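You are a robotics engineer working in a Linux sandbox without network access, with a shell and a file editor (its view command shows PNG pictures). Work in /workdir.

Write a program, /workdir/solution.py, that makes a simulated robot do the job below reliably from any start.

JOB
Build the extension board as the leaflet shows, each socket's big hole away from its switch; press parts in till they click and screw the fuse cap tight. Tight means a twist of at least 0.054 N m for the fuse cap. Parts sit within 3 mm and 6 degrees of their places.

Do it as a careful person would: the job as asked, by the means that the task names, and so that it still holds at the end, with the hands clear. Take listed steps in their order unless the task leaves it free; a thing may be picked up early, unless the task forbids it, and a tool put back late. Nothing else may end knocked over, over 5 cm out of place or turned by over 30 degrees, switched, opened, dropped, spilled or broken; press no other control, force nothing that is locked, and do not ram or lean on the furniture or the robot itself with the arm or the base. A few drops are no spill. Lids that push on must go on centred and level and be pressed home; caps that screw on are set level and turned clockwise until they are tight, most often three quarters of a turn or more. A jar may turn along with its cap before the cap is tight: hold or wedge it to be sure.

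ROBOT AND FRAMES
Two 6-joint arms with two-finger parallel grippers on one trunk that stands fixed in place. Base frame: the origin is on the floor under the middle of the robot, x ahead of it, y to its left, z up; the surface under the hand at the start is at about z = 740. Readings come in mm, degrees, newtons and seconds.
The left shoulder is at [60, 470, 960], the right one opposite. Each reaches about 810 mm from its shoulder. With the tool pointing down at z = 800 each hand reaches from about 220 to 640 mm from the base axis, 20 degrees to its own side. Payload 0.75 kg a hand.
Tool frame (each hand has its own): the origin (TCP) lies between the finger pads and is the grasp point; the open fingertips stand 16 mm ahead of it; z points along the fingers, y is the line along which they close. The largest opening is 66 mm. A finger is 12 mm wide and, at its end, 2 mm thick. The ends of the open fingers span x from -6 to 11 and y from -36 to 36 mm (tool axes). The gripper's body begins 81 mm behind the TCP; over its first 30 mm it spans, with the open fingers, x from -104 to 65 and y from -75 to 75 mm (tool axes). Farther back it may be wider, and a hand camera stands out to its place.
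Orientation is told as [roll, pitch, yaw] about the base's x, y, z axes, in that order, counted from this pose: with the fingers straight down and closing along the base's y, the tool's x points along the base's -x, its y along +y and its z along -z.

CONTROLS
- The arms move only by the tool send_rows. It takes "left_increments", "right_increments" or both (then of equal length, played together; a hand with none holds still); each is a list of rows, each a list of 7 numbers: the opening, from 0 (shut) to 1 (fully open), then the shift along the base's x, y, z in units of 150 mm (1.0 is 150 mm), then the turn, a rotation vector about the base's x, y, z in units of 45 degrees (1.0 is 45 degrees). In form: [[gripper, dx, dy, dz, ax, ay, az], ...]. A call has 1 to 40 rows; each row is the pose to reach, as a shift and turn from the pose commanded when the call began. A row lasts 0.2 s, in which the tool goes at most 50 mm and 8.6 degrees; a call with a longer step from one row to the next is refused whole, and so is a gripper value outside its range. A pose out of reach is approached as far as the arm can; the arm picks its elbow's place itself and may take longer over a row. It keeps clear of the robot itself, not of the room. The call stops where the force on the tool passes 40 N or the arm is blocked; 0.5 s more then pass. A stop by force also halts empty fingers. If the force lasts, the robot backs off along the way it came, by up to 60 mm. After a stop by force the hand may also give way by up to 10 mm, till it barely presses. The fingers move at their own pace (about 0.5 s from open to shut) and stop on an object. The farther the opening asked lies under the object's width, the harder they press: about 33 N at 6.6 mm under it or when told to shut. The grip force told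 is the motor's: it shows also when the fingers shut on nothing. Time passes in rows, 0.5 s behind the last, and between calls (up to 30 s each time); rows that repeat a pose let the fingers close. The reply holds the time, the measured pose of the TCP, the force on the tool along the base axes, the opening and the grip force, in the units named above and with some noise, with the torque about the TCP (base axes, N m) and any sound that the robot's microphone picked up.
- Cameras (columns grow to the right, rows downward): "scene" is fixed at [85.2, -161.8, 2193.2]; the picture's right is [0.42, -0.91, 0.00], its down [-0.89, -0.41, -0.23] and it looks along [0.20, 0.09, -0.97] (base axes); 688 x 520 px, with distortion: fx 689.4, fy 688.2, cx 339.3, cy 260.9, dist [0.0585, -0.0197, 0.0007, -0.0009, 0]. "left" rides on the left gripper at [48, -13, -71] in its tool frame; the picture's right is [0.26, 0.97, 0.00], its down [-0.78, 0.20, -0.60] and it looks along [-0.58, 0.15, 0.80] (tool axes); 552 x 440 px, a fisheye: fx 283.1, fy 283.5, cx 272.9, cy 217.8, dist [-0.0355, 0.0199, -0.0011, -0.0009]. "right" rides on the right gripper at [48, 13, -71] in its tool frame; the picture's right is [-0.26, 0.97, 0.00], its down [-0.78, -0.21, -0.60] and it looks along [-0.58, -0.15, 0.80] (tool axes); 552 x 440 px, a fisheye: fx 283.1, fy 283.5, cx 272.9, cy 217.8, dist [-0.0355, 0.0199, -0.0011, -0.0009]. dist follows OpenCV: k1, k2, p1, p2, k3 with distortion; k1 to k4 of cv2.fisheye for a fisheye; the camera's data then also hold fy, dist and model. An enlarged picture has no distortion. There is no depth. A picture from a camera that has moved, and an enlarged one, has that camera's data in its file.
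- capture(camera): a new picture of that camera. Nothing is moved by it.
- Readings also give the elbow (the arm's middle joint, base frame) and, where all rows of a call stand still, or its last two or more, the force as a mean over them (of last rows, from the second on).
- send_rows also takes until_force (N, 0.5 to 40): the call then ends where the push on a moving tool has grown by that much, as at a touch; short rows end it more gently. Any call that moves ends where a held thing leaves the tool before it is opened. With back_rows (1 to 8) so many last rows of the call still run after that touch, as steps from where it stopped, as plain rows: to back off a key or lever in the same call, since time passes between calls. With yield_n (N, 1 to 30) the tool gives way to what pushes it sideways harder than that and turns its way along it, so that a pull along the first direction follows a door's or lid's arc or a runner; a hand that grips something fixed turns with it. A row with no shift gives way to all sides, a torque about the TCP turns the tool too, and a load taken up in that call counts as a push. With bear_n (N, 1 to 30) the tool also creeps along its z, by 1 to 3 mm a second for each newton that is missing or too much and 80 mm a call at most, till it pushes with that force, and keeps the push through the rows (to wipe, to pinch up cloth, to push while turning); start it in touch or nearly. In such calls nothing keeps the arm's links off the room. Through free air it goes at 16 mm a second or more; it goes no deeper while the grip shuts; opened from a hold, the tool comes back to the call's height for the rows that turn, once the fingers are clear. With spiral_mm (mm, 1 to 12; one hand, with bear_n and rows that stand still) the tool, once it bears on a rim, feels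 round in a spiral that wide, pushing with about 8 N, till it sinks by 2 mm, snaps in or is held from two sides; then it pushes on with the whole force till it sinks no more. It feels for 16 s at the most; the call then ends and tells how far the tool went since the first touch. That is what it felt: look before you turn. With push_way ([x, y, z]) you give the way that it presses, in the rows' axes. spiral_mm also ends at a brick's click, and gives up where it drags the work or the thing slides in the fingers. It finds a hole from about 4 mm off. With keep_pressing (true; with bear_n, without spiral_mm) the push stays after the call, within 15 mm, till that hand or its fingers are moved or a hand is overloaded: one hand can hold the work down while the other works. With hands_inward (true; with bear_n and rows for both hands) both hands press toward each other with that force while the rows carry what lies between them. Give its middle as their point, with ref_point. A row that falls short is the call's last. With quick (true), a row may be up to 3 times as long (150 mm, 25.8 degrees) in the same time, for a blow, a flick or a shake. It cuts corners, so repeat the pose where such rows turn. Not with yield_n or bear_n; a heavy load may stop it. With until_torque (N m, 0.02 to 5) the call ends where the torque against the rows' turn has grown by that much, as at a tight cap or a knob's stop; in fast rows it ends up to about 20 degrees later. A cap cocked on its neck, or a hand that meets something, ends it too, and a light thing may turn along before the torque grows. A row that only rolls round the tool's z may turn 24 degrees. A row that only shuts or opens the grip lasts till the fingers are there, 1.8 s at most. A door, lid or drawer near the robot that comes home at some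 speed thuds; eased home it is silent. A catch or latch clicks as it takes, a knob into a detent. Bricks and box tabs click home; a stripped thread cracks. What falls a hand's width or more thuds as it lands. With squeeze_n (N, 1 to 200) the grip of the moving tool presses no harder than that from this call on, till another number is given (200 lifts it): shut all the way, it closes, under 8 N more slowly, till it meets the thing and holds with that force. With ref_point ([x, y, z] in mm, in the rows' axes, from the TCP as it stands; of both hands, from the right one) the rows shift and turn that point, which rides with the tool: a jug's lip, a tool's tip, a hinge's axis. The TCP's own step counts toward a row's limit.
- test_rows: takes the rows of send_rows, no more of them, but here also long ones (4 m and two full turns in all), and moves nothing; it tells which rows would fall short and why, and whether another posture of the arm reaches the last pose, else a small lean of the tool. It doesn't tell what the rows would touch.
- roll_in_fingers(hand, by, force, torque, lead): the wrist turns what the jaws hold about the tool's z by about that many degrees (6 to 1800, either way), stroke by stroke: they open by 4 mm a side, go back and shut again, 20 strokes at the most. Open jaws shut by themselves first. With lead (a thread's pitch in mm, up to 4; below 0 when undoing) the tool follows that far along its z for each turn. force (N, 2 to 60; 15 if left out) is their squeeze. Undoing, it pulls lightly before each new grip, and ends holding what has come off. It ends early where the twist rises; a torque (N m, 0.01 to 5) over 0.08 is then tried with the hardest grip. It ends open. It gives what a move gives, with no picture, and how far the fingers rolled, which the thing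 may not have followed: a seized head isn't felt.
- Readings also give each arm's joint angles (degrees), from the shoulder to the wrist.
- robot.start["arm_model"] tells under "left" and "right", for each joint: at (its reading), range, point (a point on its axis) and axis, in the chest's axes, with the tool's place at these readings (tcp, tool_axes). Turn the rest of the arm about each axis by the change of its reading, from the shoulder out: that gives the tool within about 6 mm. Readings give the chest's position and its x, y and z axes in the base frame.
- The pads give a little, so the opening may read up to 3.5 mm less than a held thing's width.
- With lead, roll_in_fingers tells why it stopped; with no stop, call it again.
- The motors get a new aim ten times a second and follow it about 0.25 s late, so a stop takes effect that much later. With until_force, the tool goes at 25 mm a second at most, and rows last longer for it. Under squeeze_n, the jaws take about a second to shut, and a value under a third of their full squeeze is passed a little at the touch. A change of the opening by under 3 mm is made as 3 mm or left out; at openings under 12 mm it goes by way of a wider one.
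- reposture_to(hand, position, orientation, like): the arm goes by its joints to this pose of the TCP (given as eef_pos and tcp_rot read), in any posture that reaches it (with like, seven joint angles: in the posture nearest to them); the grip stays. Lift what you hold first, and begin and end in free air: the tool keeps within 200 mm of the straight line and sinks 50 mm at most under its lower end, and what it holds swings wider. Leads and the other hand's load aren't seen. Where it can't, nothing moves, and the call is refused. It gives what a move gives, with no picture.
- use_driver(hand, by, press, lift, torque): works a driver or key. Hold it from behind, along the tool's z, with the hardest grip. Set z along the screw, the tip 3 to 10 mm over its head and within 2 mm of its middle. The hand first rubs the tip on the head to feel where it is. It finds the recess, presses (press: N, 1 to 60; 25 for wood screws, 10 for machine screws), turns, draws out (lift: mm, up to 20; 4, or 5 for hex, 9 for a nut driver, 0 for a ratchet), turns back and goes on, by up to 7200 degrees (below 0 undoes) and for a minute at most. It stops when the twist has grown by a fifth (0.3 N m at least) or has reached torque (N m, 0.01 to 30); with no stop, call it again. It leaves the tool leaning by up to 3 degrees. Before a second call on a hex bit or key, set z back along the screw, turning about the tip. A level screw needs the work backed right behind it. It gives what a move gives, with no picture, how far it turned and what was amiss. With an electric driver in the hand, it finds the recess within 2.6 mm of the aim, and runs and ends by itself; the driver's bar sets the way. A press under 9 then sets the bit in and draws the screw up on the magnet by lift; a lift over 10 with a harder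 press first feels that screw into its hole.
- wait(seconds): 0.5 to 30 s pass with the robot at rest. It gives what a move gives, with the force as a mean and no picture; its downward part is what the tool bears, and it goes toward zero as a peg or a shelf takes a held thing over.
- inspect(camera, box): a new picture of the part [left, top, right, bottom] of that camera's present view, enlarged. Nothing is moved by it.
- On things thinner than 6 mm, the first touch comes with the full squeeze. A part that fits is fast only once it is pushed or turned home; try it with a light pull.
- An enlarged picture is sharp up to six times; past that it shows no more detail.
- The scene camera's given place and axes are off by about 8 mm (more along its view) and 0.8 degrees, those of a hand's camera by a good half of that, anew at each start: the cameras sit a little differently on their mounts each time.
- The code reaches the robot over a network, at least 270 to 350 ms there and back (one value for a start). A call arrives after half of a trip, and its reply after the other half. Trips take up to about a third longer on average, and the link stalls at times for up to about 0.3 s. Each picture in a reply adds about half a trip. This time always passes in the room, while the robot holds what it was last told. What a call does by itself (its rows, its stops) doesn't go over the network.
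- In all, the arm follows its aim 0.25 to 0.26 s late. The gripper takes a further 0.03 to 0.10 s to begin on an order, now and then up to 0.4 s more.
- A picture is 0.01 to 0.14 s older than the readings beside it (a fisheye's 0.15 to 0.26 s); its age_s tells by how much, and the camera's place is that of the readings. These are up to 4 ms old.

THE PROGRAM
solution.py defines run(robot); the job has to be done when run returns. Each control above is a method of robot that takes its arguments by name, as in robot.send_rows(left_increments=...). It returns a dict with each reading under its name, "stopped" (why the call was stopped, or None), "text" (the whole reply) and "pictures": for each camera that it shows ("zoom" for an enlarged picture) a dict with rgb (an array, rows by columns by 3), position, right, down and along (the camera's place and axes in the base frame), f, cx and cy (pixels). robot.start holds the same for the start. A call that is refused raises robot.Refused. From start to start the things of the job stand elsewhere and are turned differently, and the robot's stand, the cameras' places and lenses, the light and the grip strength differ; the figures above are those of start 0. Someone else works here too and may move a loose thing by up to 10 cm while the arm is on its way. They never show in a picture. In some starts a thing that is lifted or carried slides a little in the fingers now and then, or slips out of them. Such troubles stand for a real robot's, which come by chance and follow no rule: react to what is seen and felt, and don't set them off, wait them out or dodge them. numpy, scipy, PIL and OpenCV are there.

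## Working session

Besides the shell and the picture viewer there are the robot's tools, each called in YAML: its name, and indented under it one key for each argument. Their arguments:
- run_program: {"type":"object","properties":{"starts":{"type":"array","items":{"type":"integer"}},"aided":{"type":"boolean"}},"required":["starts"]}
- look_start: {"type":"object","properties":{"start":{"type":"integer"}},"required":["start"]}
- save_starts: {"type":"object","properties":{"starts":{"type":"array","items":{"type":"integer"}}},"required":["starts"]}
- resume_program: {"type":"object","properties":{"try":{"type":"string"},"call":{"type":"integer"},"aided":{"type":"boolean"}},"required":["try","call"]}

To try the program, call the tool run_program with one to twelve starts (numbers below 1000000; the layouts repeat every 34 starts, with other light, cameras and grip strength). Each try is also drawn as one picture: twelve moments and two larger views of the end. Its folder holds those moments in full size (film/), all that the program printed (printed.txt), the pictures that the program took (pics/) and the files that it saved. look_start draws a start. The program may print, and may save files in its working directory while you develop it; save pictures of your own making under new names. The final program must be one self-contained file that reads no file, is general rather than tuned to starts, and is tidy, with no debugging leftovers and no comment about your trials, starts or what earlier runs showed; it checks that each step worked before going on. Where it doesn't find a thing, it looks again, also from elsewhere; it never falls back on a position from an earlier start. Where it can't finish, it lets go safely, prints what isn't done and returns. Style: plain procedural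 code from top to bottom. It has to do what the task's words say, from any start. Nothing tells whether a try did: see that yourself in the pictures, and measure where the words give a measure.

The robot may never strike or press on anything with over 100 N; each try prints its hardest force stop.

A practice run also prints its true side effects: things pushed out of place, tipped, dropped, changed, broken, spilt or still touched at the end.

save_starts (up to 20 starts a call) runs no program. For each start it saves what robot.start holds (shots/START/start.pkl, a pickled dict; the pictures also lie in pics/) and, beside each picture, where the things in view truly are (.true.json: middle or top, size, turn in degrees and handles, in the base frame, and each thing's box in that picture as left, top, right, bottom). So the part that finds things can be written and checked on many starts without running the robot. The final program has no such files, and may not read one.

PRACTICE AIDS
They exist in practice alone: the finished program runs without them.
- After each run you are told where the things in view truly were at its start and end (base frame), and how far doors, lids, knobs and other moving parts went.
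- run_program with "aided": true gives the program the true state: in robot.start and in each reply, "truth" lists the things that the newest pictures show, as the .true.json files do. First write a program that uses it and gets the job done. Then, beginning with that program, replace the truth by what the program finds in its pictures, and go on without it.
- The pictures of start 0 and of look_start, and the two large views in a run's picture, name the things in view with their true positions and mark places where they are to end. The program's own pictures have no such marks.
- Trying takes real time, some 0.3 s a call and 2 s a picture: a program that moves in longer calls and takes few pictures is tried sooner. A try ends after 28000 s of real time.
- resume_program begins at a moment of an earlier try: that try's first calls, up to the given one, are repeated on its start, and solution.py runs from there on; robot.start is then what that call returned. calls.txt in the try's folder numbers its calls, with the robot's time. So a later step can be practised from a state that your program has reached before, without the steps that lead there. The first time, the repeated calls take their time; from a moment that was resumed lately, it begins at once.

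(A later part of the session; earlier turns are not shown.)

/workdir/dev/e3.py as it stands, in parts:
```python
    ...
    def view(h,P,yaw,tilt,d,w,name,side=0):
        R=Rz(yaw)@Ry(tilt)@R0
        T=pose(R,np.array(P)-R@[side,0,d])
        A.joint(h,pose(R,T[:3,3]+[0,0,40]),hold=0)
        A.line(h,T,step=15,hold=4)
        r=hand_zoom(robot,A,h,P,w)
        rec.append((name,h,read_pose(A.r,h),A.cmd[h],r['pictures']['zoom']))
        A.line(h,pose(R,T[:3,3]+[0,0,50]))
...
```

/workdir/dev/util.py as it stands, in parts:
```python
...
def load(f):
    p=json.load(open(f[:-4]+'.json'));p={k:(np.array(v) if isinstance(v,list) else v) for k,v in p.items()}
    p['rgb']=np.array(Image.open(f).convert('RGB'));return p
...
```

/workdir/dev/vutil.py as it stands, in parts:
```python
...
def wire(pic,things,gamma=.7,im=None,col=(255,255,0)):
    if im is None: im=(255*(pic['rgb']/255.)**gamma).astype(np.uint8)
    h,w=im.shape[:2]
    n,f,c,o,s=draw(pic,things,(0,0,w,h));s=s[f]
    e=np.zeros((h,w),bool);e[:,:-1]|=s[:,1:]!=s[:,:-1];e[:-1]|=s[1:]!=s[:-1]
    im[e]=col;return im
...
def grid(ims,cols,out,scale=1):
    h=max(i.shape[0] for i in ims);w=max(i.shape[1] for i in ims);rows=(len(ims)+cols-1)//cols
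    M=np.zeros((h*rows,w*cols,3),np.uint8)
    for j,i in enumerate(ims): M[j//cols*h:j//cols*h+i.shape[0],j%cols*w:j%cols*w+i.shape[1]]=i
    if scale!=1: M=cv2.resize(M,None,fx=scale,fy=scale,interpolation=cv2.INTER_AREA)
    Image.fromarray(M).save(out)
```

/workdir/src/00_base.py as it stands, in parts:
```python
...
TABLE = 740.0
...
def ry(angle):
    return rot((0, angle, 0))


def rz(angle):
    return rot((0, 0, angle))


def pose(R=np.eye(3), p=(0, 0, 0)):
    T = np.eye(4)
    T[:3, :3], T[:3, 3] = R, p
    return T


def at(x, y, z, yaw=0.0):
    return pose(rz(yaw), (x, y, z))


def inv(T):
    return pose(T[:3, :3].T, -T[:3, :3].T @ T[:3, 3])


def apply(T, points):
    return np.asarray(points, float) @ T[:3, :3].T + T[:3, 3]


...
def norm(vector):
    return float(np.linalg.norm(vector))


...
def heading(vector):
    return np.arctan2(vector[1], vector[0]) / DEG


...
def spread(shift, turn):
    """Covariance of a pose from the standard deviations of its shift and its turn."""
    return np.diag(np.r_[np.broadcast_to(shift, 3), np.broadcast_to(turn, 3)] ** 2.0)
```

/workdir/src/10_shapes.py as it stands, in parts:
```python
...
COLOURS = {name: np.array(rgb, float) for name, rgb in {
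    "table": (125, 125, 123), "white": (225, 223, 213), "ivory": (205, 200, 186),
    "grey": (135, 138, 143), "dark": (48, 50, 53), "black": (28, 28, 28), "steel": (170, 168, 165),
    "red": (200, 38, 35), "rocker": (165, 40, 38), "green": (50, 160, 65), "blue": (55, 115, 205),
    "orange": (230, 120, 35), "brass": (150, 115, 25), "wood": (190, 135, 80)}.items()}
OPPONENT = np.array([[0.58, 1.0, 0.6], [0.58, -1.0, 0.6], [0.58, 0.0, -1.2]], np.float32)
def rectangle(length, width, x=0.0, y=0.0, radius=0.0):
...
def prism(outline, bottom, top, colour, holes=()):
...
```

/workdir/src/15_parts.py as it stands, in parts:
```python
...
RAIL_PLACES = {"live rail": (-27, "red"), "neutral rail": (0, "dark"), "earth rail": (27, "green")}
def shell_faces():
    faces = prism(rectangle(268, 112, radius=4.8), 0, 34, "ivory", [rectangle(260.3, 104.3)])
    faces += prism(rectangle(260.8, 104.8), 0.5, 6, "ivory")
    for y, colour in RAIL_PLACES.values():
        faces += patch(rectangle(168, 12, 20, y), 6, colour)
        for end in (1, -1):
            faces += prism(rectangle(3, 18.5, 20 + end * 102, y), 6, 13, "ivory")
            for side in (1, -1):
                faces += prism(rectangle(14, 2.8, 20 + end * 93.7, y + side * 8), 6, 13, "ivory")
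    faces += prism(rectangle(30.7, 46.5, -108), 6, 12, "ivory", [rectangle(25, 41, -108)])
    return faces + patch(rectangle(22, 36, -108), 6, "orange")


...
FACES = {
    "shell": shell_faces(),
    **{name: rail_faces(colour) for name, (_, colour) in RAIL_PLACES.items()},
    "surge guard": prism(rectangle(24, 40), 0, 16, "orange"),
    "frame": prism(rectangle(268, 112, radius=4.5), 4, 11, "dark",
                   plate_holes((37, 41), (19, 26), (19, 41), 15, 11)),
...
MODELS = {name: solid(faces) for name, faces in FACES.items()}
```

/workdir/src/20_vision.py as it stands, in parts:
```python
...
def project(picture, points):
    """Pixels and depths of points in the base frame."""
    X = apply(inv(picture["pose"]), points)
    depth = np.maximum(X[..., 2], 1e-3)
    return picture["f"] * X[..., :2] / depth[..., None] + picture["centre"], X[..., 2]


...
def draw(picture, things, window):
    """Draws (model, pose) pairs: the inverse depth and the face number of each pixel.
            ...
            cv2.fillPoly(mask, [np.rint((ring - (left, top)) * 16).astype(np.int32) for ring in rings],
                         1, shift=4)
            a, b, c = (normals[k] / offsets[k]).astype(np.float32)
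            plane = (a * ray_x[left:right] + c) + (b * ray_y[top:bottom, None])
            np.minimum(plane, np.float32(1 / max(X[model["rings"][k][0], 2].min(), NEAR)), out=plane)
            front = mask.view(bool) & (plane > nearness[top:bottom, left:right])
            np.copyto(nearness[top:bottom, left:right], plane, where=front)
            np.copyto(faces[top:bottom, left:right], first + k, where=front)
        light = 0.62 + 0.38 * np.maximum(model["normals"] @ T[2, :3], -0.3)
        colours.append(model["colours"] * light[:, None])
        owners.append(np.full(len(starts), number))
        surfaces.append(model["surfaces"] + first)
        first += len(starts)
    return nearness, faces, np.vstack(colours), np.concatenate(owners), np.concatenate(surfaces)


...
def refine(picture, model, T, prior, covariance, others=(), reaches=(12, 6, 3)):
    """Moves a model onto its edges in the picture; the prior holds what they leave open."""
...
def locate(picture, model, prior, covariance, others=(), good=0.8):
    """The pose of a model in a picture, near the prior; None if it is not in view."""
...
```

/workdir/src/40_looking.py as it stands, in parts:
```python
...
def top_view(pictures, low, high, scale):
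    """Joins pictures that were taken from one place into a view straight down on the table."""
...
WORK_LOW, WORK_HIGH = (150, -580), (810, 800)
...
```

View /workdir/v/a.png

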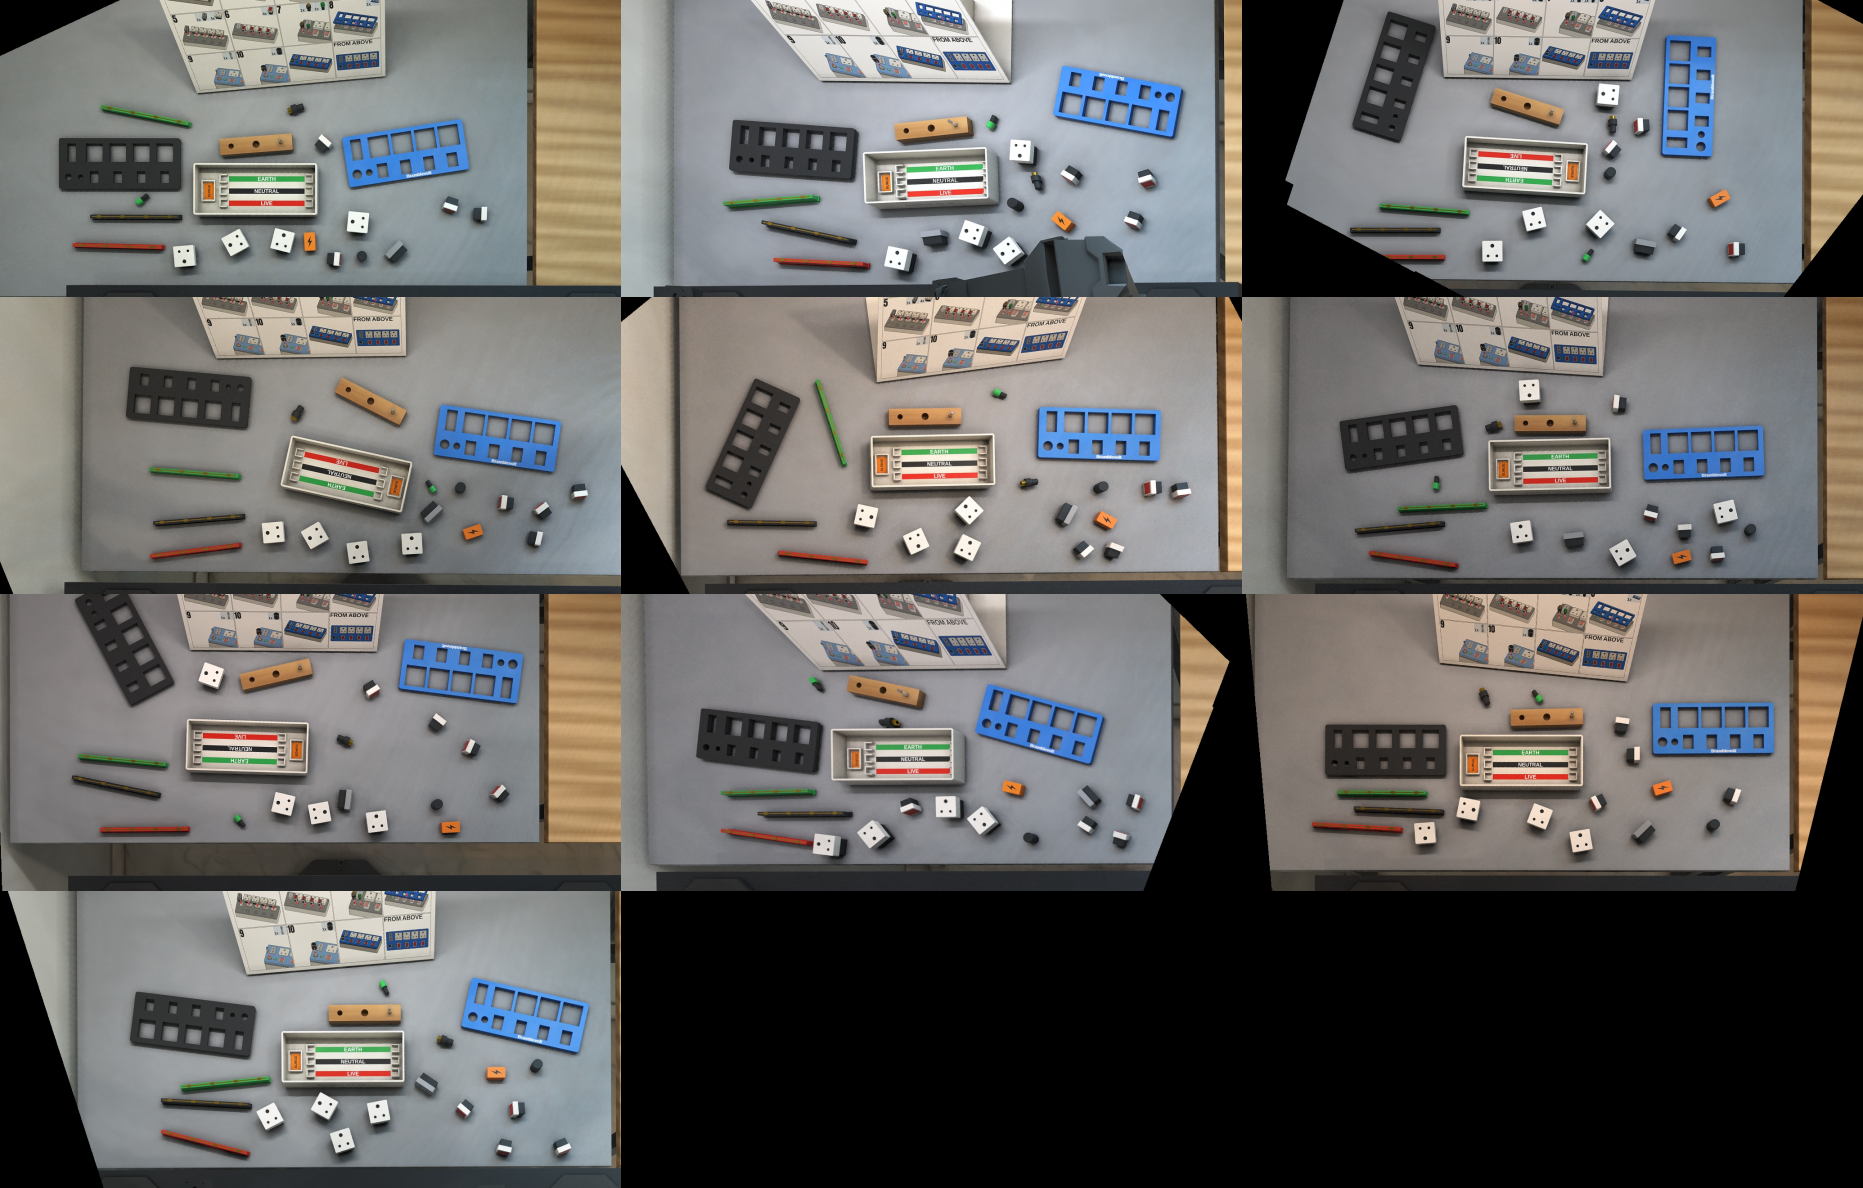

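```bash
cd /workdir; cat > src/45_finding.py <<'EOF'
# ---------------------------------------------------------------- finding things on the table

COUNTS = {kind: 4 if kind in ("socket", "switch") else 1 for kind in MODELS if kind != "fuse"}
ROUND = ("holder", "lamp", "fuse", "cap")
# How each kind can rest: (tilt, turn about its own axis before the tilt), the usual way first.
RESTS = {kind: [(0, 0)] for kind in MODELS} | {kind: [(0, 0), (81.6, 90)] for kind in RAIL_PLACES} | {
    "switch": [(82.9, 0), (0, 0), (81.1, 90), (180, 0)],
    "charger": [(82.9, 0), (0, 0), (81.1, 90), (180, 0)],
    "socket": [(0, 0), (180, 0), (76, 0), (76, 180), (81.1, 90), (81.1, -90)],
    "surge guard": [(0, 0), (90, 0), (90, 90)],
    "holder": [(88, 0), (0, 0)], "lamp": [(90, 0), (0, 0), (180, 0)], "fuse": [(90, 0)], "cap": [(0, 0), (90, 0)]}


def bounds(kind):
    points = MODELS[kind]["points"]
    return points.min(0), points.max(0)


def middle(kind):
    return np.mean(bounds(kind), 0)


def resting(kind, rest):
    """The pose of a part that rests on z = 0, with its middle over the origin."""
    R = ry(rest[0]) @ rz(rest[1])
    lowest = 0 if kind == "frame" else (MODELS[kind]["points"] @ R[2]).min()
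    return pose(R, (*-(R @ middle(kind))[:2], -lowest))


def centre_of(thing):
    return apply(thing["pose"], middle(thing["kind"]))


def tint(rgb):
    """How colours differ from the bare table's, in brightness and in hue."""
    return (np.sqrt(rgb / COLOURS["table"]) - 1).astype(np.float32) @ OPPONENT


def add_contrast(view):
    """Takes the light and the table's own colour out of a top view."""
    small = cv2.resize(view["smooth"], None, fx=1 / 6, fy=1 / 6, interpolation=cv2.INTER_AREA) + 1
    covered = cv2.resize(view["covered"] * 1.0, small.shape[1::-1], interpolation=cv2.INTER_AREA) > 0.99
    table = np.median(small[covered], 0)
    for tolerance in (0.3, 0.15, 0.1, 0.07):
        bare = (covered & (np.linalg.norm(tint(small / table * COLOURS["table"]), axis=2) < tolerance))[..., None]
        table = ((cv2.GaussianBlur(small * bare, (0, 0), 8) + 1e-3 * table)
                 / (cv2.GaussianBlur(np.float32(bare), (0, 0), 8)[..., None] + 1e-3))
    table = cv2.resize(table, view["rgb"].shape[1::-1])
    view["contrast"] = tint(view["smooth"] / table * COLOURS["table"]) * view["covered"][..., None]
    return view


def template(view, kind, T, border):
    """A part's expected contrast, the pixels that count (it and a border), and their window."""
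    pixels = project(view, apply(T, MODELS[kind]["points"]))[0]
    window = (*(pixels.min(0) - border - 1).astype(int), *(pixels.max(0) + border + 2).astype(int))
    _, faces, colours, _, _ = draw(view, [(MODELS[kind], T)], window)
    mask = cv2.dilate(np.float32(faces > 0), cv2.getStructuringElement(cv2.MORPH_ELLIPSE, (2 * border + 1,) * 2))
    return cv2.GaussianBlur(tint(colours)[faces], (0, 0), 0.8), mask, window


def crop(image, window):
    x0, y0, x1, y1 = window
    return cv2.warpAffine(image, np.float32([[1, 0, -x0], [0, 1, -y0]]), (int(x1 - x0), int(y1 - y0)),
                          flags=cv2.INTER_NEAREST)


def likeness(view, kind, T):
    """1 where the view shows just this part in this pose, 0 where it shows bare table."""
    expected, mask, window = template(view, kind, T, 3)
    seen = crop(view["contrast"], window) * mask[..., None]
    return 2 * np.sum(seen * expected) / (np.sum(seen ** 2) + np.sum(expected ** 2))


def candidates(view, kind, rest):
    """Poses at which templates of a part match the view, the best first."""
    size = np.ptp(bounds(kind), axis=0)
    scale = 4 if size[1] > 100 else 3 if size[0] > 100 else 2
    contrast = cv2.resize(view["contrast"], None, fx=1 / scale, fy=1 / scale, interpolation=cv2.INTER_AREA)
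    coarse = {"f": view["f"] / scale, "centre": (view["centre"] + 0.5) / scale - 0.5, "pose": view["pose"]}
    energy = (contrast ** 2).sum(2)
    eye = view["pose"][:3, 3]
    cell = int(coarse["f"] * min(8 / size[2], 0.5))
    yaws = [0] if kind in ROUND and rest[0] % 180 == 0 else np.arange(0, 360, 6 if size[0] > 100 else 15)
    if kind in (*RAIL_PLACES, "surge guard") and rest[0] == 0:
        yaws = yaws[yaws < 180]
    found = []
    for v in range(0, energy.shape[0], cell):
        for u in range(0, energy.shape[1], cell):
            shape = np.array(energy[v:v + cell, u:u + cell].shape)
            if energy[max(v - 8, 0):v + cell + 8, max(u - 8, 0):u + cell + 8].max() < 0.05:
                continue
            anchor = (u, v) + shape[::-1] // 2
            spot = eye[:2] - (anchor - coarse["centre"])[::-1] * scale
            scores = []
            for yaw in yaws:
                expected, mask, window = template(coarse, kind, at(*spot, TABLE, yaw) @ resting(kind, rest), 2)
                window = np.r_[window[:2] + (np.array((u, v)) - anchor), window[2:] + ((u, v) + shape[::-1] - 1 - anchor)]
                cross = cv2.matchTemplate(crop(contrast, window), expected, cv2.TM_CCORR)
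                power = cv2.matchTemplate(crop(energy, window), mask, cv2.TM_CCORR)
                scores.append(2 * cross / (power + np.sum(expected ** 2)))
            best = np.max(scores, 0)
            for row, column in np.argwhere((best > 0.4) & (best == cv2.dilate(best, np.ones((9, 9))))):
                spot = eye[:2] - ((u + column, v + row) - coarse["centre"])[::-1] * scale
                yaw = yaws[np.argmax([score[row, column] for score in scores])]
                found.append((best[row, column], at(*spot, TABLE, yaw) @ resting(kind, rest)))
    return [T for _, T in sorted(found, key=lambda match: -match[0])]


def settled(kind, T, eye):
    """The nearest pose in which a part rests on the table, along the line of sight."""
    rest = min((resting(kind, rest) for rest in RESTS[kind]), key=lambda rest: rest_error(kind, rest, T))
    centre, height = apply(T, middle(kind)), TABLE + apply(rest, middle(kind))[2]
    centre = eye + (centre - eye) * (height - eye[2]) / (centre[2] - eye[2])
    if kind in ROUND:
        yaw = heading(T[:3, 2]) if abs(rest[2, 2]) < 0.5 else 0
    else:
        yaw = heading((T[:3, :3] @ rest[:3, :3].T)[:, 0])
    return at(*centre[:2], TABLE, yaw) @ rest


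def rest_error(kind, rest, T):
    return abs(rest[2, 2] - T[2, 2]) if kind in ROUND else norm(rest[2, :3] - T[2, :3])


def cover_up(view, outline):
    """Blanks what is explained already, so that no other part is found in it."""
    hull = cv2.convexHull(np.rint(outline).astype(np.int32))
    cv2.fillConvexPoly(view["contrast"], hull, (0, 0, 0))
    cv2.polylines(view["contrast"], [hull], True, (0, 0, 0), 3)


def silhouette(view, thing):
    return project(view, apply(thing["pose"], MODELS[thing["kind"]]["points"]))[0]


def find_things(view, wanted, rests=1):
    """Finds up to so many of each kind: the large kinds first, then the small ones by their likeness."""
    found = []
    large = [kind for kind in ("shell", "cover", "frame", "block", *RAIL_PLACES, "socket") if kind in wanted]
    for kinds in [[kind] for kind in large] + [[kind for kind in wanted if kind not in large]]:
        matches = []
        for kind in kinds:
            for rest in RESTS[kind][:rests]:
                tried = []
                for T in candidates(view, kind, rest):
                    if len(tried) < wanted[kind] + 2 and all(norm(T[:3, 3] - other) > 20 for other in tried):
                        tried.append(T[:3, 3])
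                        fit = refine(view, MODELS[kind], T, T, spread((5, 5, 2), (1, 1, 8)), reaches=(6, 3, 2))
                        if fit:
                            matches.append((likeness(view, kind, fit["pose"]), fit["score"], kind, fit["pose"]))
        for before, score, kind, T in sorted(matches, key=lambda match: -match[0] - 0.3 * match[1]):
            if sum(thing["kind"] == kind for thing in found) < wanted[kind] and likeness(view, kind, T) > 0.55:
                found.append({"kind": kind, "pose": settled(kind, T, view["pose"][:3, 3]), "state": "loose",
                              "quality": (before, score)})
                cover_up(view, silhouette(view, found[-1]))
    return found


EOF
cat > dev/t3.py <<'EOF'
exec(open('dev/vutil.py').read())
NAMES={'board shell':'shell','grid frame':'frame','socket module':'socket','switch module':'switch','charging module':'charger','pilot lamp':'lamp','fuse holder':'holder'}
ims=[]
for d in sys.argv[1:]:
    tiles=pickle.load(open(d+'/tiles.pkl','rb'));n=int(d.split('start')[1])%34
    t0=time.time();v=add_contrast(top_view(tiles,WORK_LOW,WORK_HIGH,1));c=v['contrast'].copy()
    F=find_things(v,COUNTS)
    print(d,'%.0fs'%(time.time()-t0),len(F),' '.join('%s:%d/%d'%(t['kind'][:4],t['quality'][0]*100,t['quality'][1]*100) for t in F))
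    truth=json.load(open(glob.glob(f'shots/{n}/pics/*scene*.true.json')[0]))['things']
    A=at(*truth[0]['centre'][:2],TABLE,truth[0]['yaw'])@inv(F[0]['pose']);E=[]
    for t in truth[1:]:
        k=NAMES.get(t['name'],t['name']);ds=[norm((apply(A,centre_of(f))-t['centre'])[:2]) for f in F if f['kind']==k]
        if k!='cartridge fuse': E.append(min(ds,default=99))
    print('   err',np.round(E).astype(int))
    ims.append(wire(v,[(MODELS[t['kind']],t['pose']) for t in F],1))
    pickle.dump(F,open(d+'/found.pkl','wb'))
grid(ims,2,'v/a.png',.7)
EOF
python3 dev/t3.py runs/010_start0 runs/010_start17
```

```text
runs/010_start0 16s 19 cove:90/98 fram:95/84 bloc:73/74 live:80/78 neut:85/91 eart:81/78 sock:88/99 sock:88/96 sock:82/96 sock:79/95 lamp:91/91 hold:93/84 surg:89/96 swit:90/90 cap:94/70 swit:91/80 swit:88/82 swit:86/81 char:87/28
   err [761 835 727 248 962 520  73 322 261 319 156 140 167 578 714]
runs/010_start17 42s 18 cove:85/94 fram:92/50 bloc:70/79 live:81/72 neut:86/87 eart:78/84 sock:89/90 sock:86/97 sock:85/100 sock:86/89 char:94/91 swit:91/91 cap:93/71 lamp:93/66 swit:86/85 surg:84/92 hold:88/51 swit:81/35
   err [279 285 291 291 268 280 306 172 100  21 174 306 192 303]
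```

```bash
cd /workdir; cat > dev/t4.py <<'EOF'
exec(open('dev/vutil.py').read())
ims=[]
for d in sys.argv[1:]:
    tiles=pickle.load(open(d+'/tiles.pkl','rb'));n=int(d.split('start')[1])%34
    v=add_contrast(top_view(tiles,WORK_LOW,WORK_HIGH,1))
    t=json.load(open(glob.glob(f'shots/{n}/pics/*scene*.true.json')[0]))['things'][0]
    T=at(*t['centre'][:2],TABLE,t['yaw']);f=locate(v,MODELS['shell'],T,spread((15,15,2),(1,1,2)))
    print(f['score'],likeness(v,'shell',f['pose']))
    e,m,w=template(v,'shell',f['pose'],3);inv_=lambda c:np.clip(((c@np.linalg.inv(OPPONENT))+1)**2*COLOURS['table'],0,255).astype(np.uint8)
    ims+=[inv_(e),inv_(crop(v['contrast'],w))]
grid(ims,4,'v/a.png',1.2)
EOF
python3 dev/t4.py runs/010_start0 runs/010_start17 runs/011_start9 runs/011_start32
```

```text
0.80945458984375 0.57931393
0.8605198364257812 0.4460405
0.87 0.6147694
0.868 0.48192078
```

View /workdir/v/a.png

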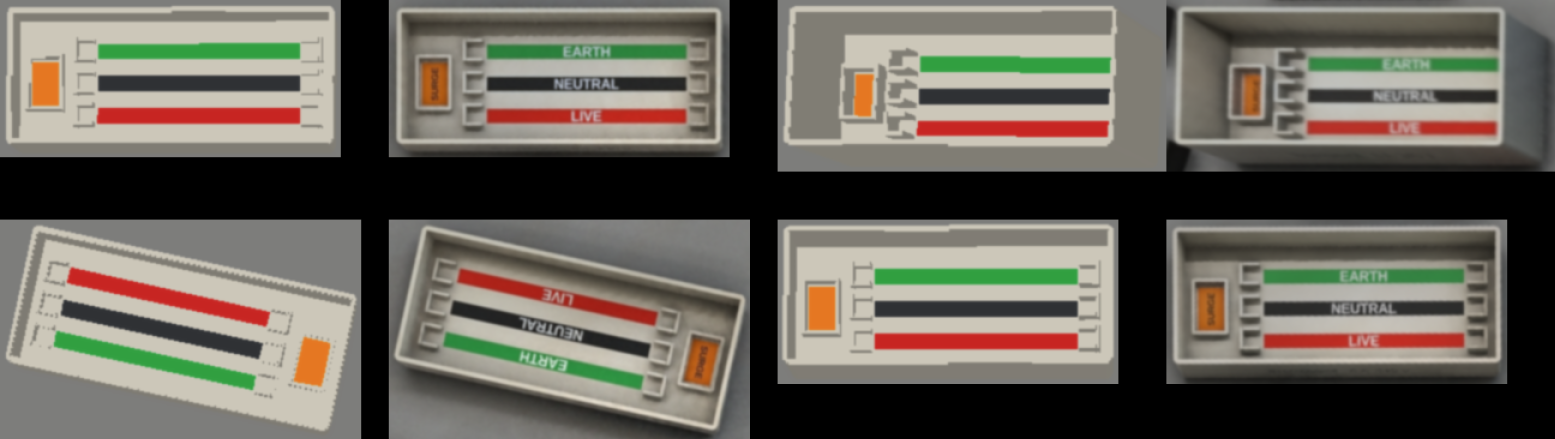

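```bash
cd /workdir; python3 - <<'EOF'
import re
s=open('src/15_parts.py').read()
s=s.replace('prism(rectangle(260.8, 104.8), 0.5, 6, "ivory")','prism(rectangle(260.8, 104.8), 0.5, 6, "floor")')
for a in ('6, 13, "ivory")','6, 12, "ivory", ['):
    s=s.replace(a,a.replace('ivory','clip'))
open('src/15_parts.py','w').write(s)
s=open('src/10_shapes.py').read()
s=s.replace('"ivory": (205, 200, 186),','"ivory": (190, 186, 172),\n    "floor": (140, 137, 126), "clip": (165, 161, 149),')
open('src/10_shapes.py','w').write(s)
s=open('src/20_vision.py').read()
s=s.replace('0.62 + 0.38 *','0.55 + 0.45 *')
open('src/20_vision.py','w').write(s)
EOF
(python3 dev/t3.py runs/010_start0 runs/011_start{1,4,8,9,11} > /tmp/o1 &  python3 dev/t3.py runs/010_start17 runs/011_start{14,24,25,31,32} > /tmp/o2; wait); cat /tmp/o1 /tmp/o2
cat > dev/t5.py <<'EOF'
exec(open('dev/vutil.py').read())
import collections
S=collections.defaultdict(list)
for d in glob.glob('runs/01[01]_*'):
    v=add_contrast(top_view(pickle.load(open(d+'/tiles.pkl','rb')),WORK_LOW,WORK_HIGH,1))
    N=((v['contrast']@np.linalg.inv(OPPONENT))+1)**2*COLOURS['table']
    for t in pickle.load(open(d+'/found.pkl','rb')):
        _,faces,*_=draw(v,[(MODELS[t['kind']],t['pose'])],(0,0,N.shape[1],N.shape[0]))
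        for k in np.unique(faces)[1:]:
            m=cv2.erode(np.uint8(faces==k),np.ones((2,2)))>0
            nz=MODELS[t['kind']]['normals'][k-1]@t['pose'][2,:3]
            if m.sum()>3 and (nz>.9 or abs(nz)<.3): S[t['kind'],FACES[t['kind']][k-1][1],'top' if nz>.9 else 'side'].append(N[m])
for k in sorted(S): print(k,np.median(np.vstack(S[k]),0).round(),sum(map(len,S[k])))
EOF
python3 dev/t5.py
```

```text
runs/010_start0 16s 20 shel:69/72 cove:91/98 fram:95/82 bloc:75/71 live:81/79 neut:86/91 eart:85/81 sock:89/99 sock:89/96 sock:82/96 sock:80/95 lamp:91/93 hold:93/87 swit:91/90 surg:89/96 swit:91/84 swit:90/87 cap:93/70 swit:87/81 char:83/57
   err [  8   9   6   6   9   3   3   2   6   2   5   3   6 231   6]
runs/011_start1 23s 20 shel:64/82 cove:88/94 fram:94/73 bloc:70/63 live:82/81 neut:87/95 eart:80/89 sock:88/96 sock:88/94 sock:86/100 sock:84/100 cap:95/98 surg:91/97 lamp:89/94 swit:90/84 hold:89/86 swit:87/89 swit:84/86 swit:86/73 char:85/62
   err [ 1  1  2  1  1  1  1  1  1  1  2  1  2 98]
runs/011_start4 16s 20 shel:70/78 cove:88/96 fram:94/78 bloc:76/96 live:83/86 neut:85/94 eart:86/81 sock:89/97 sock:88/95 sock:86/96 sock:82/100 hold:93/96 char:94/94 cap:95/80 surg:89/97 swit:87/90 swit:87/83 lamp:89/66 swit:80/33 swit:77/28
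   err [  3   4   3   0   1   0  97   2   1   1   2   0 101   1   3]
runs/011_start8 23s 19 cove:88/92 fram:92/66 bloc:74/64 live:71/25 neut:83/97 eart:73/87 sock:84/98 sock:82/100 sock:86/82 sock:83/88 hold:93/91 lamp:90/90 cap:96/70 swit:87/98 surg:87/97 swit:87/92 swit:87/89 swit:86/91 char:83/49
   err [676 769 713 243 885  72 130  70 225 376  78 141 114 179]
runs/011_start9 22s 20 shel:72/81 cove:89/95 fram:95/81 bloc:76/63 live:88/88 neut:88/88 eart:82/83 sock:92/99 sock:91/97 sock:89/99 sock:87/100 surg:91/96 hold:93/90 lamp:89/99 cap:96/75 swit:89/94 swit:90/90 swit:87/95 swit:87/88 char:91/68
   err [ 1  1  1  1  0  1  1  1  1  1  1  1  0 15]
runs/011_start11 28s 20 shel:63/79 cove:86/87 fram:92/67 bloc:81/38 live:71/19 neut:85/93 eart:80/94 sock:80/99 sock:81/95 sock:79/89 sock:63/27 char:90/88 swit:88/92 cap:94/72 swit:89/87 swit:87/86 hold:90/77 swit:88/75 lamp:86/77 surg:82/84
   err [  2   3 897   2   4   2   3  10   2   1   3   1   3   2]
runs/010_start17 40s 19 cove:88/91 fram:92/49 bloc:74/79 live:80/71 neut:86/87 eart:80/80 sock:91/90 sock:88/97 sock:88/100 sock:89/89 char:95/91 swit:92/91 swit:89/89 surg:87/94 cap:93/71 lamp:93/67 swit:87/85 swit:85/84 hold:88/50
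   err [279 285 289 291 268 280 306 171  47  21 174 306 192 303]
runs/011_start14 23s 20 shel:66/76 cove:86/98 fram:94/80 bloc:69/68 live:80/81 neut:86/69 eart:74/79 sock:88/94 sock:86/90 sock:86/89 sock:81/96 lamp:91/96 swit:89/91 cap:93/69 surg:87/89 swit:87/80 swit:86/79 swit:86/72 hold:89/60 char:82/54
   err [  6   7   4   7   9   3   5   4   6   6   7   5   4 180   5]
runs/011_start24 23s 20 shel:66/78 cove:88/84 fram:92/79 bloc:76/65 live:83/93 neut:79/44 eart:62/28 sock:88/96 sock:85/99 sock:85/100 sock:82/99 cap:95/79 swit:91/91 swit:89/85 swit:88/85 surg:84/97 swit:88/80 hold:88/79 lamp:85/79 char:82/53
   err [950  60   6   9   7   3   6   4   9   7  12   3  10 180   4]
runs/011_start25 31s 20 shel:69/79 cove:90/89 fram:95/59 bloc:80/78 live:84/85 neut:90/86 eart:83/90 sock:90/94 sock:88/99 sock:90/89 sock:89/88 char:93/97 swit:90/95 lamp:94/80 surg:90/87 swit:91/79 swit:88/88 swit:89/80 cap:94/64 hold:90/72
   err [10  8  5  6 11  8  2  5 12  3 10  5 12 11]
runs/011_start31 26s 20 shel:65/77 cove:86/90 fram:92/75 bloc:82/28 live:84/82 neut:85/34 eart:77/94 sock:88/99 sock:89/92 sock:87/96 sock:78/96 hold:94/90 swit:87/92 swit:90/81 swit:89/86 swit:89/84 lamp:90/80 surg:87/83 cap:93/62 char:82/60
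   err [  3 953   3   2   3   3   2   1   3   0   1   2   1 305]
runs/011_start32 26s 20 shel:64/78 cove:86/87 fram:93/72 bloc:73/63 live:80/92 neut:85/77 eart:81/84 sock:87/99 sock:84/92 sock:80/97 sock:80/95 lamp:93/86 cap:94/68 swit:88/84 swit:86/87 swit:85/84 hold:89/68 surg:81/93 swit:84/65 char:85/24
   err [  3   5   5   5   5   3   4   3  10   2   6   3   6 466]
('block', 'wood', 'side') [53. 42. 30.] 13321
('block', 'wood', 'top') [146. 110.  68.] 62650
('cap', 'dark', 'side') [26. 26. 26.] 802
('cap', 'dark', 'top') [46. 50. 51.] 5263
('charger', 'dark', 'side') [30. 31. 31.] 1704
('charger', 'dark', 'top') [47. 49. 49.] 7462
('charger', 'grey', 'side') [68. 71. 71.] 521
('charger', 'grey', 'top') [128. 128. 127.] 5791
('cover', 'blue', 'side') [31. 41. 59.] 29812
('cover', 'blue', 'top') [ 60. 110. 174.] 206464
('earth rail', 'brass', 'top') [77. 97. 39.] 5688
('earth rail', 'green', 'side') [28. 58. 32.] 5095
('earth rail', 'green', 'top') [ 53. 101.  53.] 11790
('frame', 'dark', 'side') [28. 28. 28.] 22208
('frame', 'dark', 'top') [43. 43. 42.] 251776
('holder', 'black', 'side') [45. 35. 17.] 52
('holder', 'brass', 'side') [58. 51. 29.] 50
('holder', 'brass', 'top') [88. 69. 25.] 101
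('holder', 'dark', 'side') [30. 30. 29.] 357
('holder', 'dark', 'top') [42. 42. 42.] 858
('lamp', 'dark', 'side') [44. 44. 44.] 174
('lamp', 'dark', 'top') [41. 44. 43.] 118
('lamp', 'green', 'side') [44. 57. 45.] 174
('lamp', 'green', 'top') [ 51. 144.  68.] 398
('live rail', 'brass', 'top') [136.  66.  30.] 5971
('live rail', 'red', 'side') [70. 47. 29.] 4425
('live rail', 'red', 'top') [131.  47.  35.] 11439
('neutral rail', 'brass', 'top') [78. 67. 35.] 5819
('neutral rail', 'dark', 'side') [25. 26. 24.] 2905
('neutral rail', 'dark', 'top') [43. 43. 35.] 11801
('shell', 'clip', 'side') [95. 90. 82.] 2257
('shell', 'clip', 'top') [153. 147. 135.] 11092
('shell', 'dark', 'top') [55. 54. 53.] 20287
('shell', 'floor', 'top') [161. 156. 144.] 138276
('shell', 'green', 'top') [ 57. 138.  70.] 20198
('shell', 'ivory', 'side') [90. 87. 77.] 57761
('shell', 'ivory', 'top') [170. 168. 158.] 29784
('shell', 'orange', 'top') [166.  91.  31.] 7452
('shell', 'red', 'top') [184.  48.  38.] 20315
('socket', 'black', 'top') [77. 76. 72.] 5047
('socket', 'dark', 'side') [23. 24. 24.] 5968
('socket', 'white', 'side') [94. 93. 88.] 8877
('socket', 'white', 'top') [211. 205. 195.] 89341
('surge guard', 'orange', 'side') [76. 43. 26.] 2366
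('surge guard', 'orange', 'top') [192. 110.  44.] 11626
('switch', 'dark', 'side') [30. 31. 30.] 4143
('switch', 'dark', 'top') [46. 48. 49.] 17088
('switch', 'rocker', 'side') [76. 40. 36.] 3131
('switch', 'rocker', 'top') [79. 45. 41.] 171
('switch', 'white', 'side') [91. 88. 83.] 3577
('switch', 'white', 'top') [204. 198. 187.] 13859
```

```bash
cd /workdir; python3 - <<'EOF'
import re
s=open('src/10_shapes.py').read()
a=s.index('    "table": (125');b=s.index('}.items()}')
s=s[:a]+'''    "table": (125, 125, 123), "white": (210, 205, 195), "ivory": (185, 181, 168), "floor": (150, 146, 134),
    "clip": (165, 160, 147), "grey": (130, 130, 131), "dark": (45, 46, 46), "black": (28, 28, 28),
    "steel": (170, 168, 165), "red": (175, 45, 36), "rocker": (155, 48, 42), "green": (52, 140, 65),
    "blue": (58, 110, 180), "orange": (195, 108, 38), "brass": (120, 92, 28), "wood": (150, 112, 68)'''+s[b:]
open('src/10_shapes.py','w').write(s)
s=open('src/20_vision.py').read()
s=s.replace('0.55 + 0.45 *','0.47 + 0.53 *')
open('src/20_vision.py','w').write(s)
s=open('src/45_finding.py').read()
s=s.replace('''    table = cv2.resize(table, view["rgb"].shape[1::-1])
''','''    top = largest_patch(cv2.erode(np.uint8(bare), np.ones((3, 3))))
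    view["on table"] = np.zeros(view["covered"].shape, np.uint8)
    cv2.fillConvexPoly(view["on table"], top * 6 + 3, 1)
    table = cv2.resize(table, view["rgb"].shape[1::-1])
''')
s=s.replace('''def add_contrast(view):''','''def largest_patch(mask):
    """The convex outline of the largest patch in a mask."""
    outlines = cv2.findContours(mask, cv2.RETR_EXTERNAL, cv2.CHAIN_APPROX_SIMPLE)[0]
    return cv2.convexHull(max(outlines, key=cv2.contourArea, default=np.zeros((1, 1, 2), np.int32)))[:, 0]


def table_spot(view, pixel):
    eye = view["pose"][:3, 3]
    return eye[:2] - (pixel - view["centre"])[..., ::-1] * (eye[2] - TABLE) / view["f"]


def add_contrast(view):''')
s=s.replace('''    eye = view["pose"][:3, 3]
    cell =''','''    allowed = cv2.resize(view["on table"], energy.shape[::-1], interpolation=cv2.INTER_NEAREST)
    cell =''')
s=s.replace('''            if energy[max(v - 8, 0):v + cell + 8, max(u - 8, 0):u + cell + 8].max() < 0.05:''','''            if (energy * allowed)[max(v - 8, 0):v + cell + 8, max(u - 8, 0):u + cell + 8].max() < 0.05:''')
s=s.replace('''            spot = eye[:2] - (anchor - coarse["centre"])[::-1] * scale''','''            spot = table_spot(coarse, anchor)''')
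s=s.replace('''spot = eye[:2] - ((u + column, v + row) - coarse["centre"])[::-1] * scale''','''spot = table_spot(coarse, np.array([u + column, v + row]))''')
s=s.replace('best = np.max(scores, 0)','best = np.max(scores, 0) * allowed[v:v + cell, u:u + cell]').replace('best > 0.4','best > 0.35')
s=s.replace('''def find_things(''','''def find_leaflet(view):
    """The ends of the line on which the leaflet stands; None if it is not in view."""
    contrast = view["contrast"]
    white = np.uint8((contrast[..., 0] > 0.2) & (np.linalg.norm(contrast[..., 1:], axis=2) < 0.13))
    white = cv2.morphologyEx(cv2.morphologyEx(white, cv2.MORPH_OPEN, np.ones((3, 3))), cv2.MORPH_CLOSE, np.ones((7, 7)))
    outline = largest_patch(white)
    if cv2.contourArea(outline) < 15000:
        return None
    cv2.fillConvexPoly(view["on table"], outline, 0)
    corners = table_spot(view, cv2.approxPolyDP(outline, 6, True)[:, 0])
    sides = [np.array(side) for side in zip(corners, np.roll(corners, 1, 0))]
    foot = max(sides, key=lambda side: abs(side[1, 1] - side[0, 1]) * (side[:, 0].mean() < corners[:, 0].mean()))
    return foot[np.argsort(foot[:, 1])]


def find_things(''')
open('src/45_finding.py','w').write(s)
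s=open('dev/t3.py').read()
s=s.replace("F=find_things(v,COUNTS)","L=find_leaflet(v);F=find_things(v,COUNTS);print(L.ravel().round(),norm(L[0]-L[1]))").replace("grid(ims,2,'v/a.png',.7)","grid(ims,2,'v/a%s.png'%sys.argv[1][-1],.6)")
open('dev/t3.py','w').write(s)
EOF
(python3 dev/t3.py runs/010_start0 runs/011_start{1,4,8,9,11} > /tmp/o1 &  python3 dev/t3.py runs/010_start17 runs/011_start{14,24,25,31,32} > /tmp/o2; wait); cat /tmp/o1 /tmp/o2 | sed 's/sock:[0-9/]* //g'
```

```text
[ 394. -117.  397.  148.] 265.01698058803703
runs/010_start0 16s 19 cove:93/95 fram:96/85 bloc:88/65 live:82/79 neut:89/87 eart:91/79 hold:95/85 swit:93/90 surg:91/97 lamp:92/91 swit:92/87 swit:92/83 cap:92/67 swit:88/76 char:82/40
   err [761 835 728 248 962 520  73 323 262 319 156 140 168 261 714]
[674. -54. 645. 377.] 431.97453628657325
runs/011_start1 18s 20 shel:64/79 cove:90/86 fram:95/74 bloc:79/35 live:84/85 neut:90/89 eart:88/87 cap:95/98 surg:91/98 hold:91/85 lamp:91/86 swit:92/79 swit:88/83 swit:85/88 swit:88/73 char:89/66
   err [2 1 2 2 2 1 2 1 1 1 2 2 2 2]
[675. -31. 658. 379.] 410.3522876748711
runs/011_start4 15s 19 shel:74/79 cove:93/95 fram:95/77 bloc:91/94 live:87/88 neut:88/93 eart:90/80 char:95/94 surg:93/98 hold:94/95 cap:95/80 swit:93/82 swit:90/77 lamp:91/64 swit:81/20
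   err [  2   3   3   0   1   0  97   2   1   1   1   0 102   1   3]
[381.  39. 396. 308.] 269.41789101691074
runs/011_start8 19s 19 cove:92/91 fram:56/27 bloc:80/58 live:55/13 neut:68/16 eart:56/29 hold:94/92 surg:91/96 lamp:92/83 swit:90/88 swit:90/89 swit:89/87 cap:94/66 swit:89/82 char:85/70
   err [ 190  574  513  243 1010   72  129   69  226  376   78  141  115   94]
[335. -92. 391. 174.] 271.8308297452664
runs/011_start9 22s 19 cove:91/88 fram:96/81 bloc:88/63 live:90/87 neut:93/87 eart:89/83 surg:92/96 hold:95/86 lamp:91/96 cap:96/75 swit:90/92 swit:91/87 swit:91/84 char:93/72 swit:89/83
   err [1008 1024 1080  385 1070  502  505  446  546  428  490  374  411  221]
[ 700. -191.  644.  229.] 423.71688661180355
runs/011_start11 21s 20 shel:66/77 cove:90/81 fram:93/61 bloc:84/55 live:82/70 neut:89/93 eart:84/89 char:90/87 swit:90/86 swit:91/83 hold:92/77 swit:91/79 cap:93/72 surg:88/83 swit:90/76 lamp:87/72
   err [ 2  3  2  3  4  2  4 10  3  1  4  1  3  2]
[458.  74. 456. 344.] 270.0074073057997
runs/010_start17 35s 19 cove:92/90 fram:93/49 bloc:90/78 live:86/75 neut:89/92 eart:84/86 char:96/94 surg:93/87 swit:94/79 swit:92/76 swit:90/81 cap:93/71 lamp:94/64 swit:90/70 hold:92/44
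   err [278 286 290 291 268 280 306 172  47  22 175 306 193 303]
[661.   1. 677. 412.] 411.31131761720343
runs/011_start14 21s 20 shel:69/78 cove:90/92 fram:95/81 bloc:83/57 live:87/79 neut:91/68 eart:81/81 lamp:93/91 swit:91/88 cap:93/67 swit:89/77 surg:89/75 char:90/67 hold:92/60 swit:88/71 swit:85/73
   err [6 7 6 7 9 3 4 4 7 7 7 6 4 3 6]
[720. -39. 702. 380.] 419.38645662443605
runs/011_start24 18s 20 shel:65/66 cove:91/79 fram:93/79 bloc:88/64 live:85/94 neut:88/93 eart:82/88 cap:96/81 hold:91/87 swit:93/80 surg:87/96 swit:91/80 swit:91/78 swit:90/81 lamp:87/76 char:88/44
   err [  7   8   7   8   9   2   5   6   6   4  10   2   8 298   4]
[670. -37. 665. 379.] 416.0300469918008
runs/011_start25 23s 20 shel:72/81 cove:93/86 fram:95/57 bloc:92/78 live:86/79 neut:93/80 eart:88/86 char:94/97 lamp:95/79 surg:93/82 swit:92/84 swit:91/82 swit:92/76 hold:92/72 swit:92/72 cap:93/65
   err [10  8  4  7 11  8  2  5 12  3 10  5 12 10]
[680. -68. 687. 362.] 430.0569729698613
runs/011_start31 19s 20 shel:66/76 cove:89/85 fram:94/75 bloc:85/58 live:85/85 neut:87/80 eart:79/86 hold:95/91 lamp:92/82 surg:91/83 swit:92/78 swit:90/85 swit:90/84 swit:90/78 cap:93/66 char:89/71
   err [3 2 3 2 3 2 2 1 2 1 1 1 2 2]
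[ 688. -162.  651.  257.] 420.63047916193614
runs/011_start32 24s 20 shel:67/82 cove:90/84 fram:95/73 bloc:87/57 live:85/87 neut:90/70 eart:87/80 lamp:94/81 swit:90/79 surg:87/87 cap:92/69 swit:87/83 swit:88/77 hold:92/60 swit:86/58 char:83/57
   err [  4   6   5   5   5   3   4   3   9   2   6   3   7 261]
```

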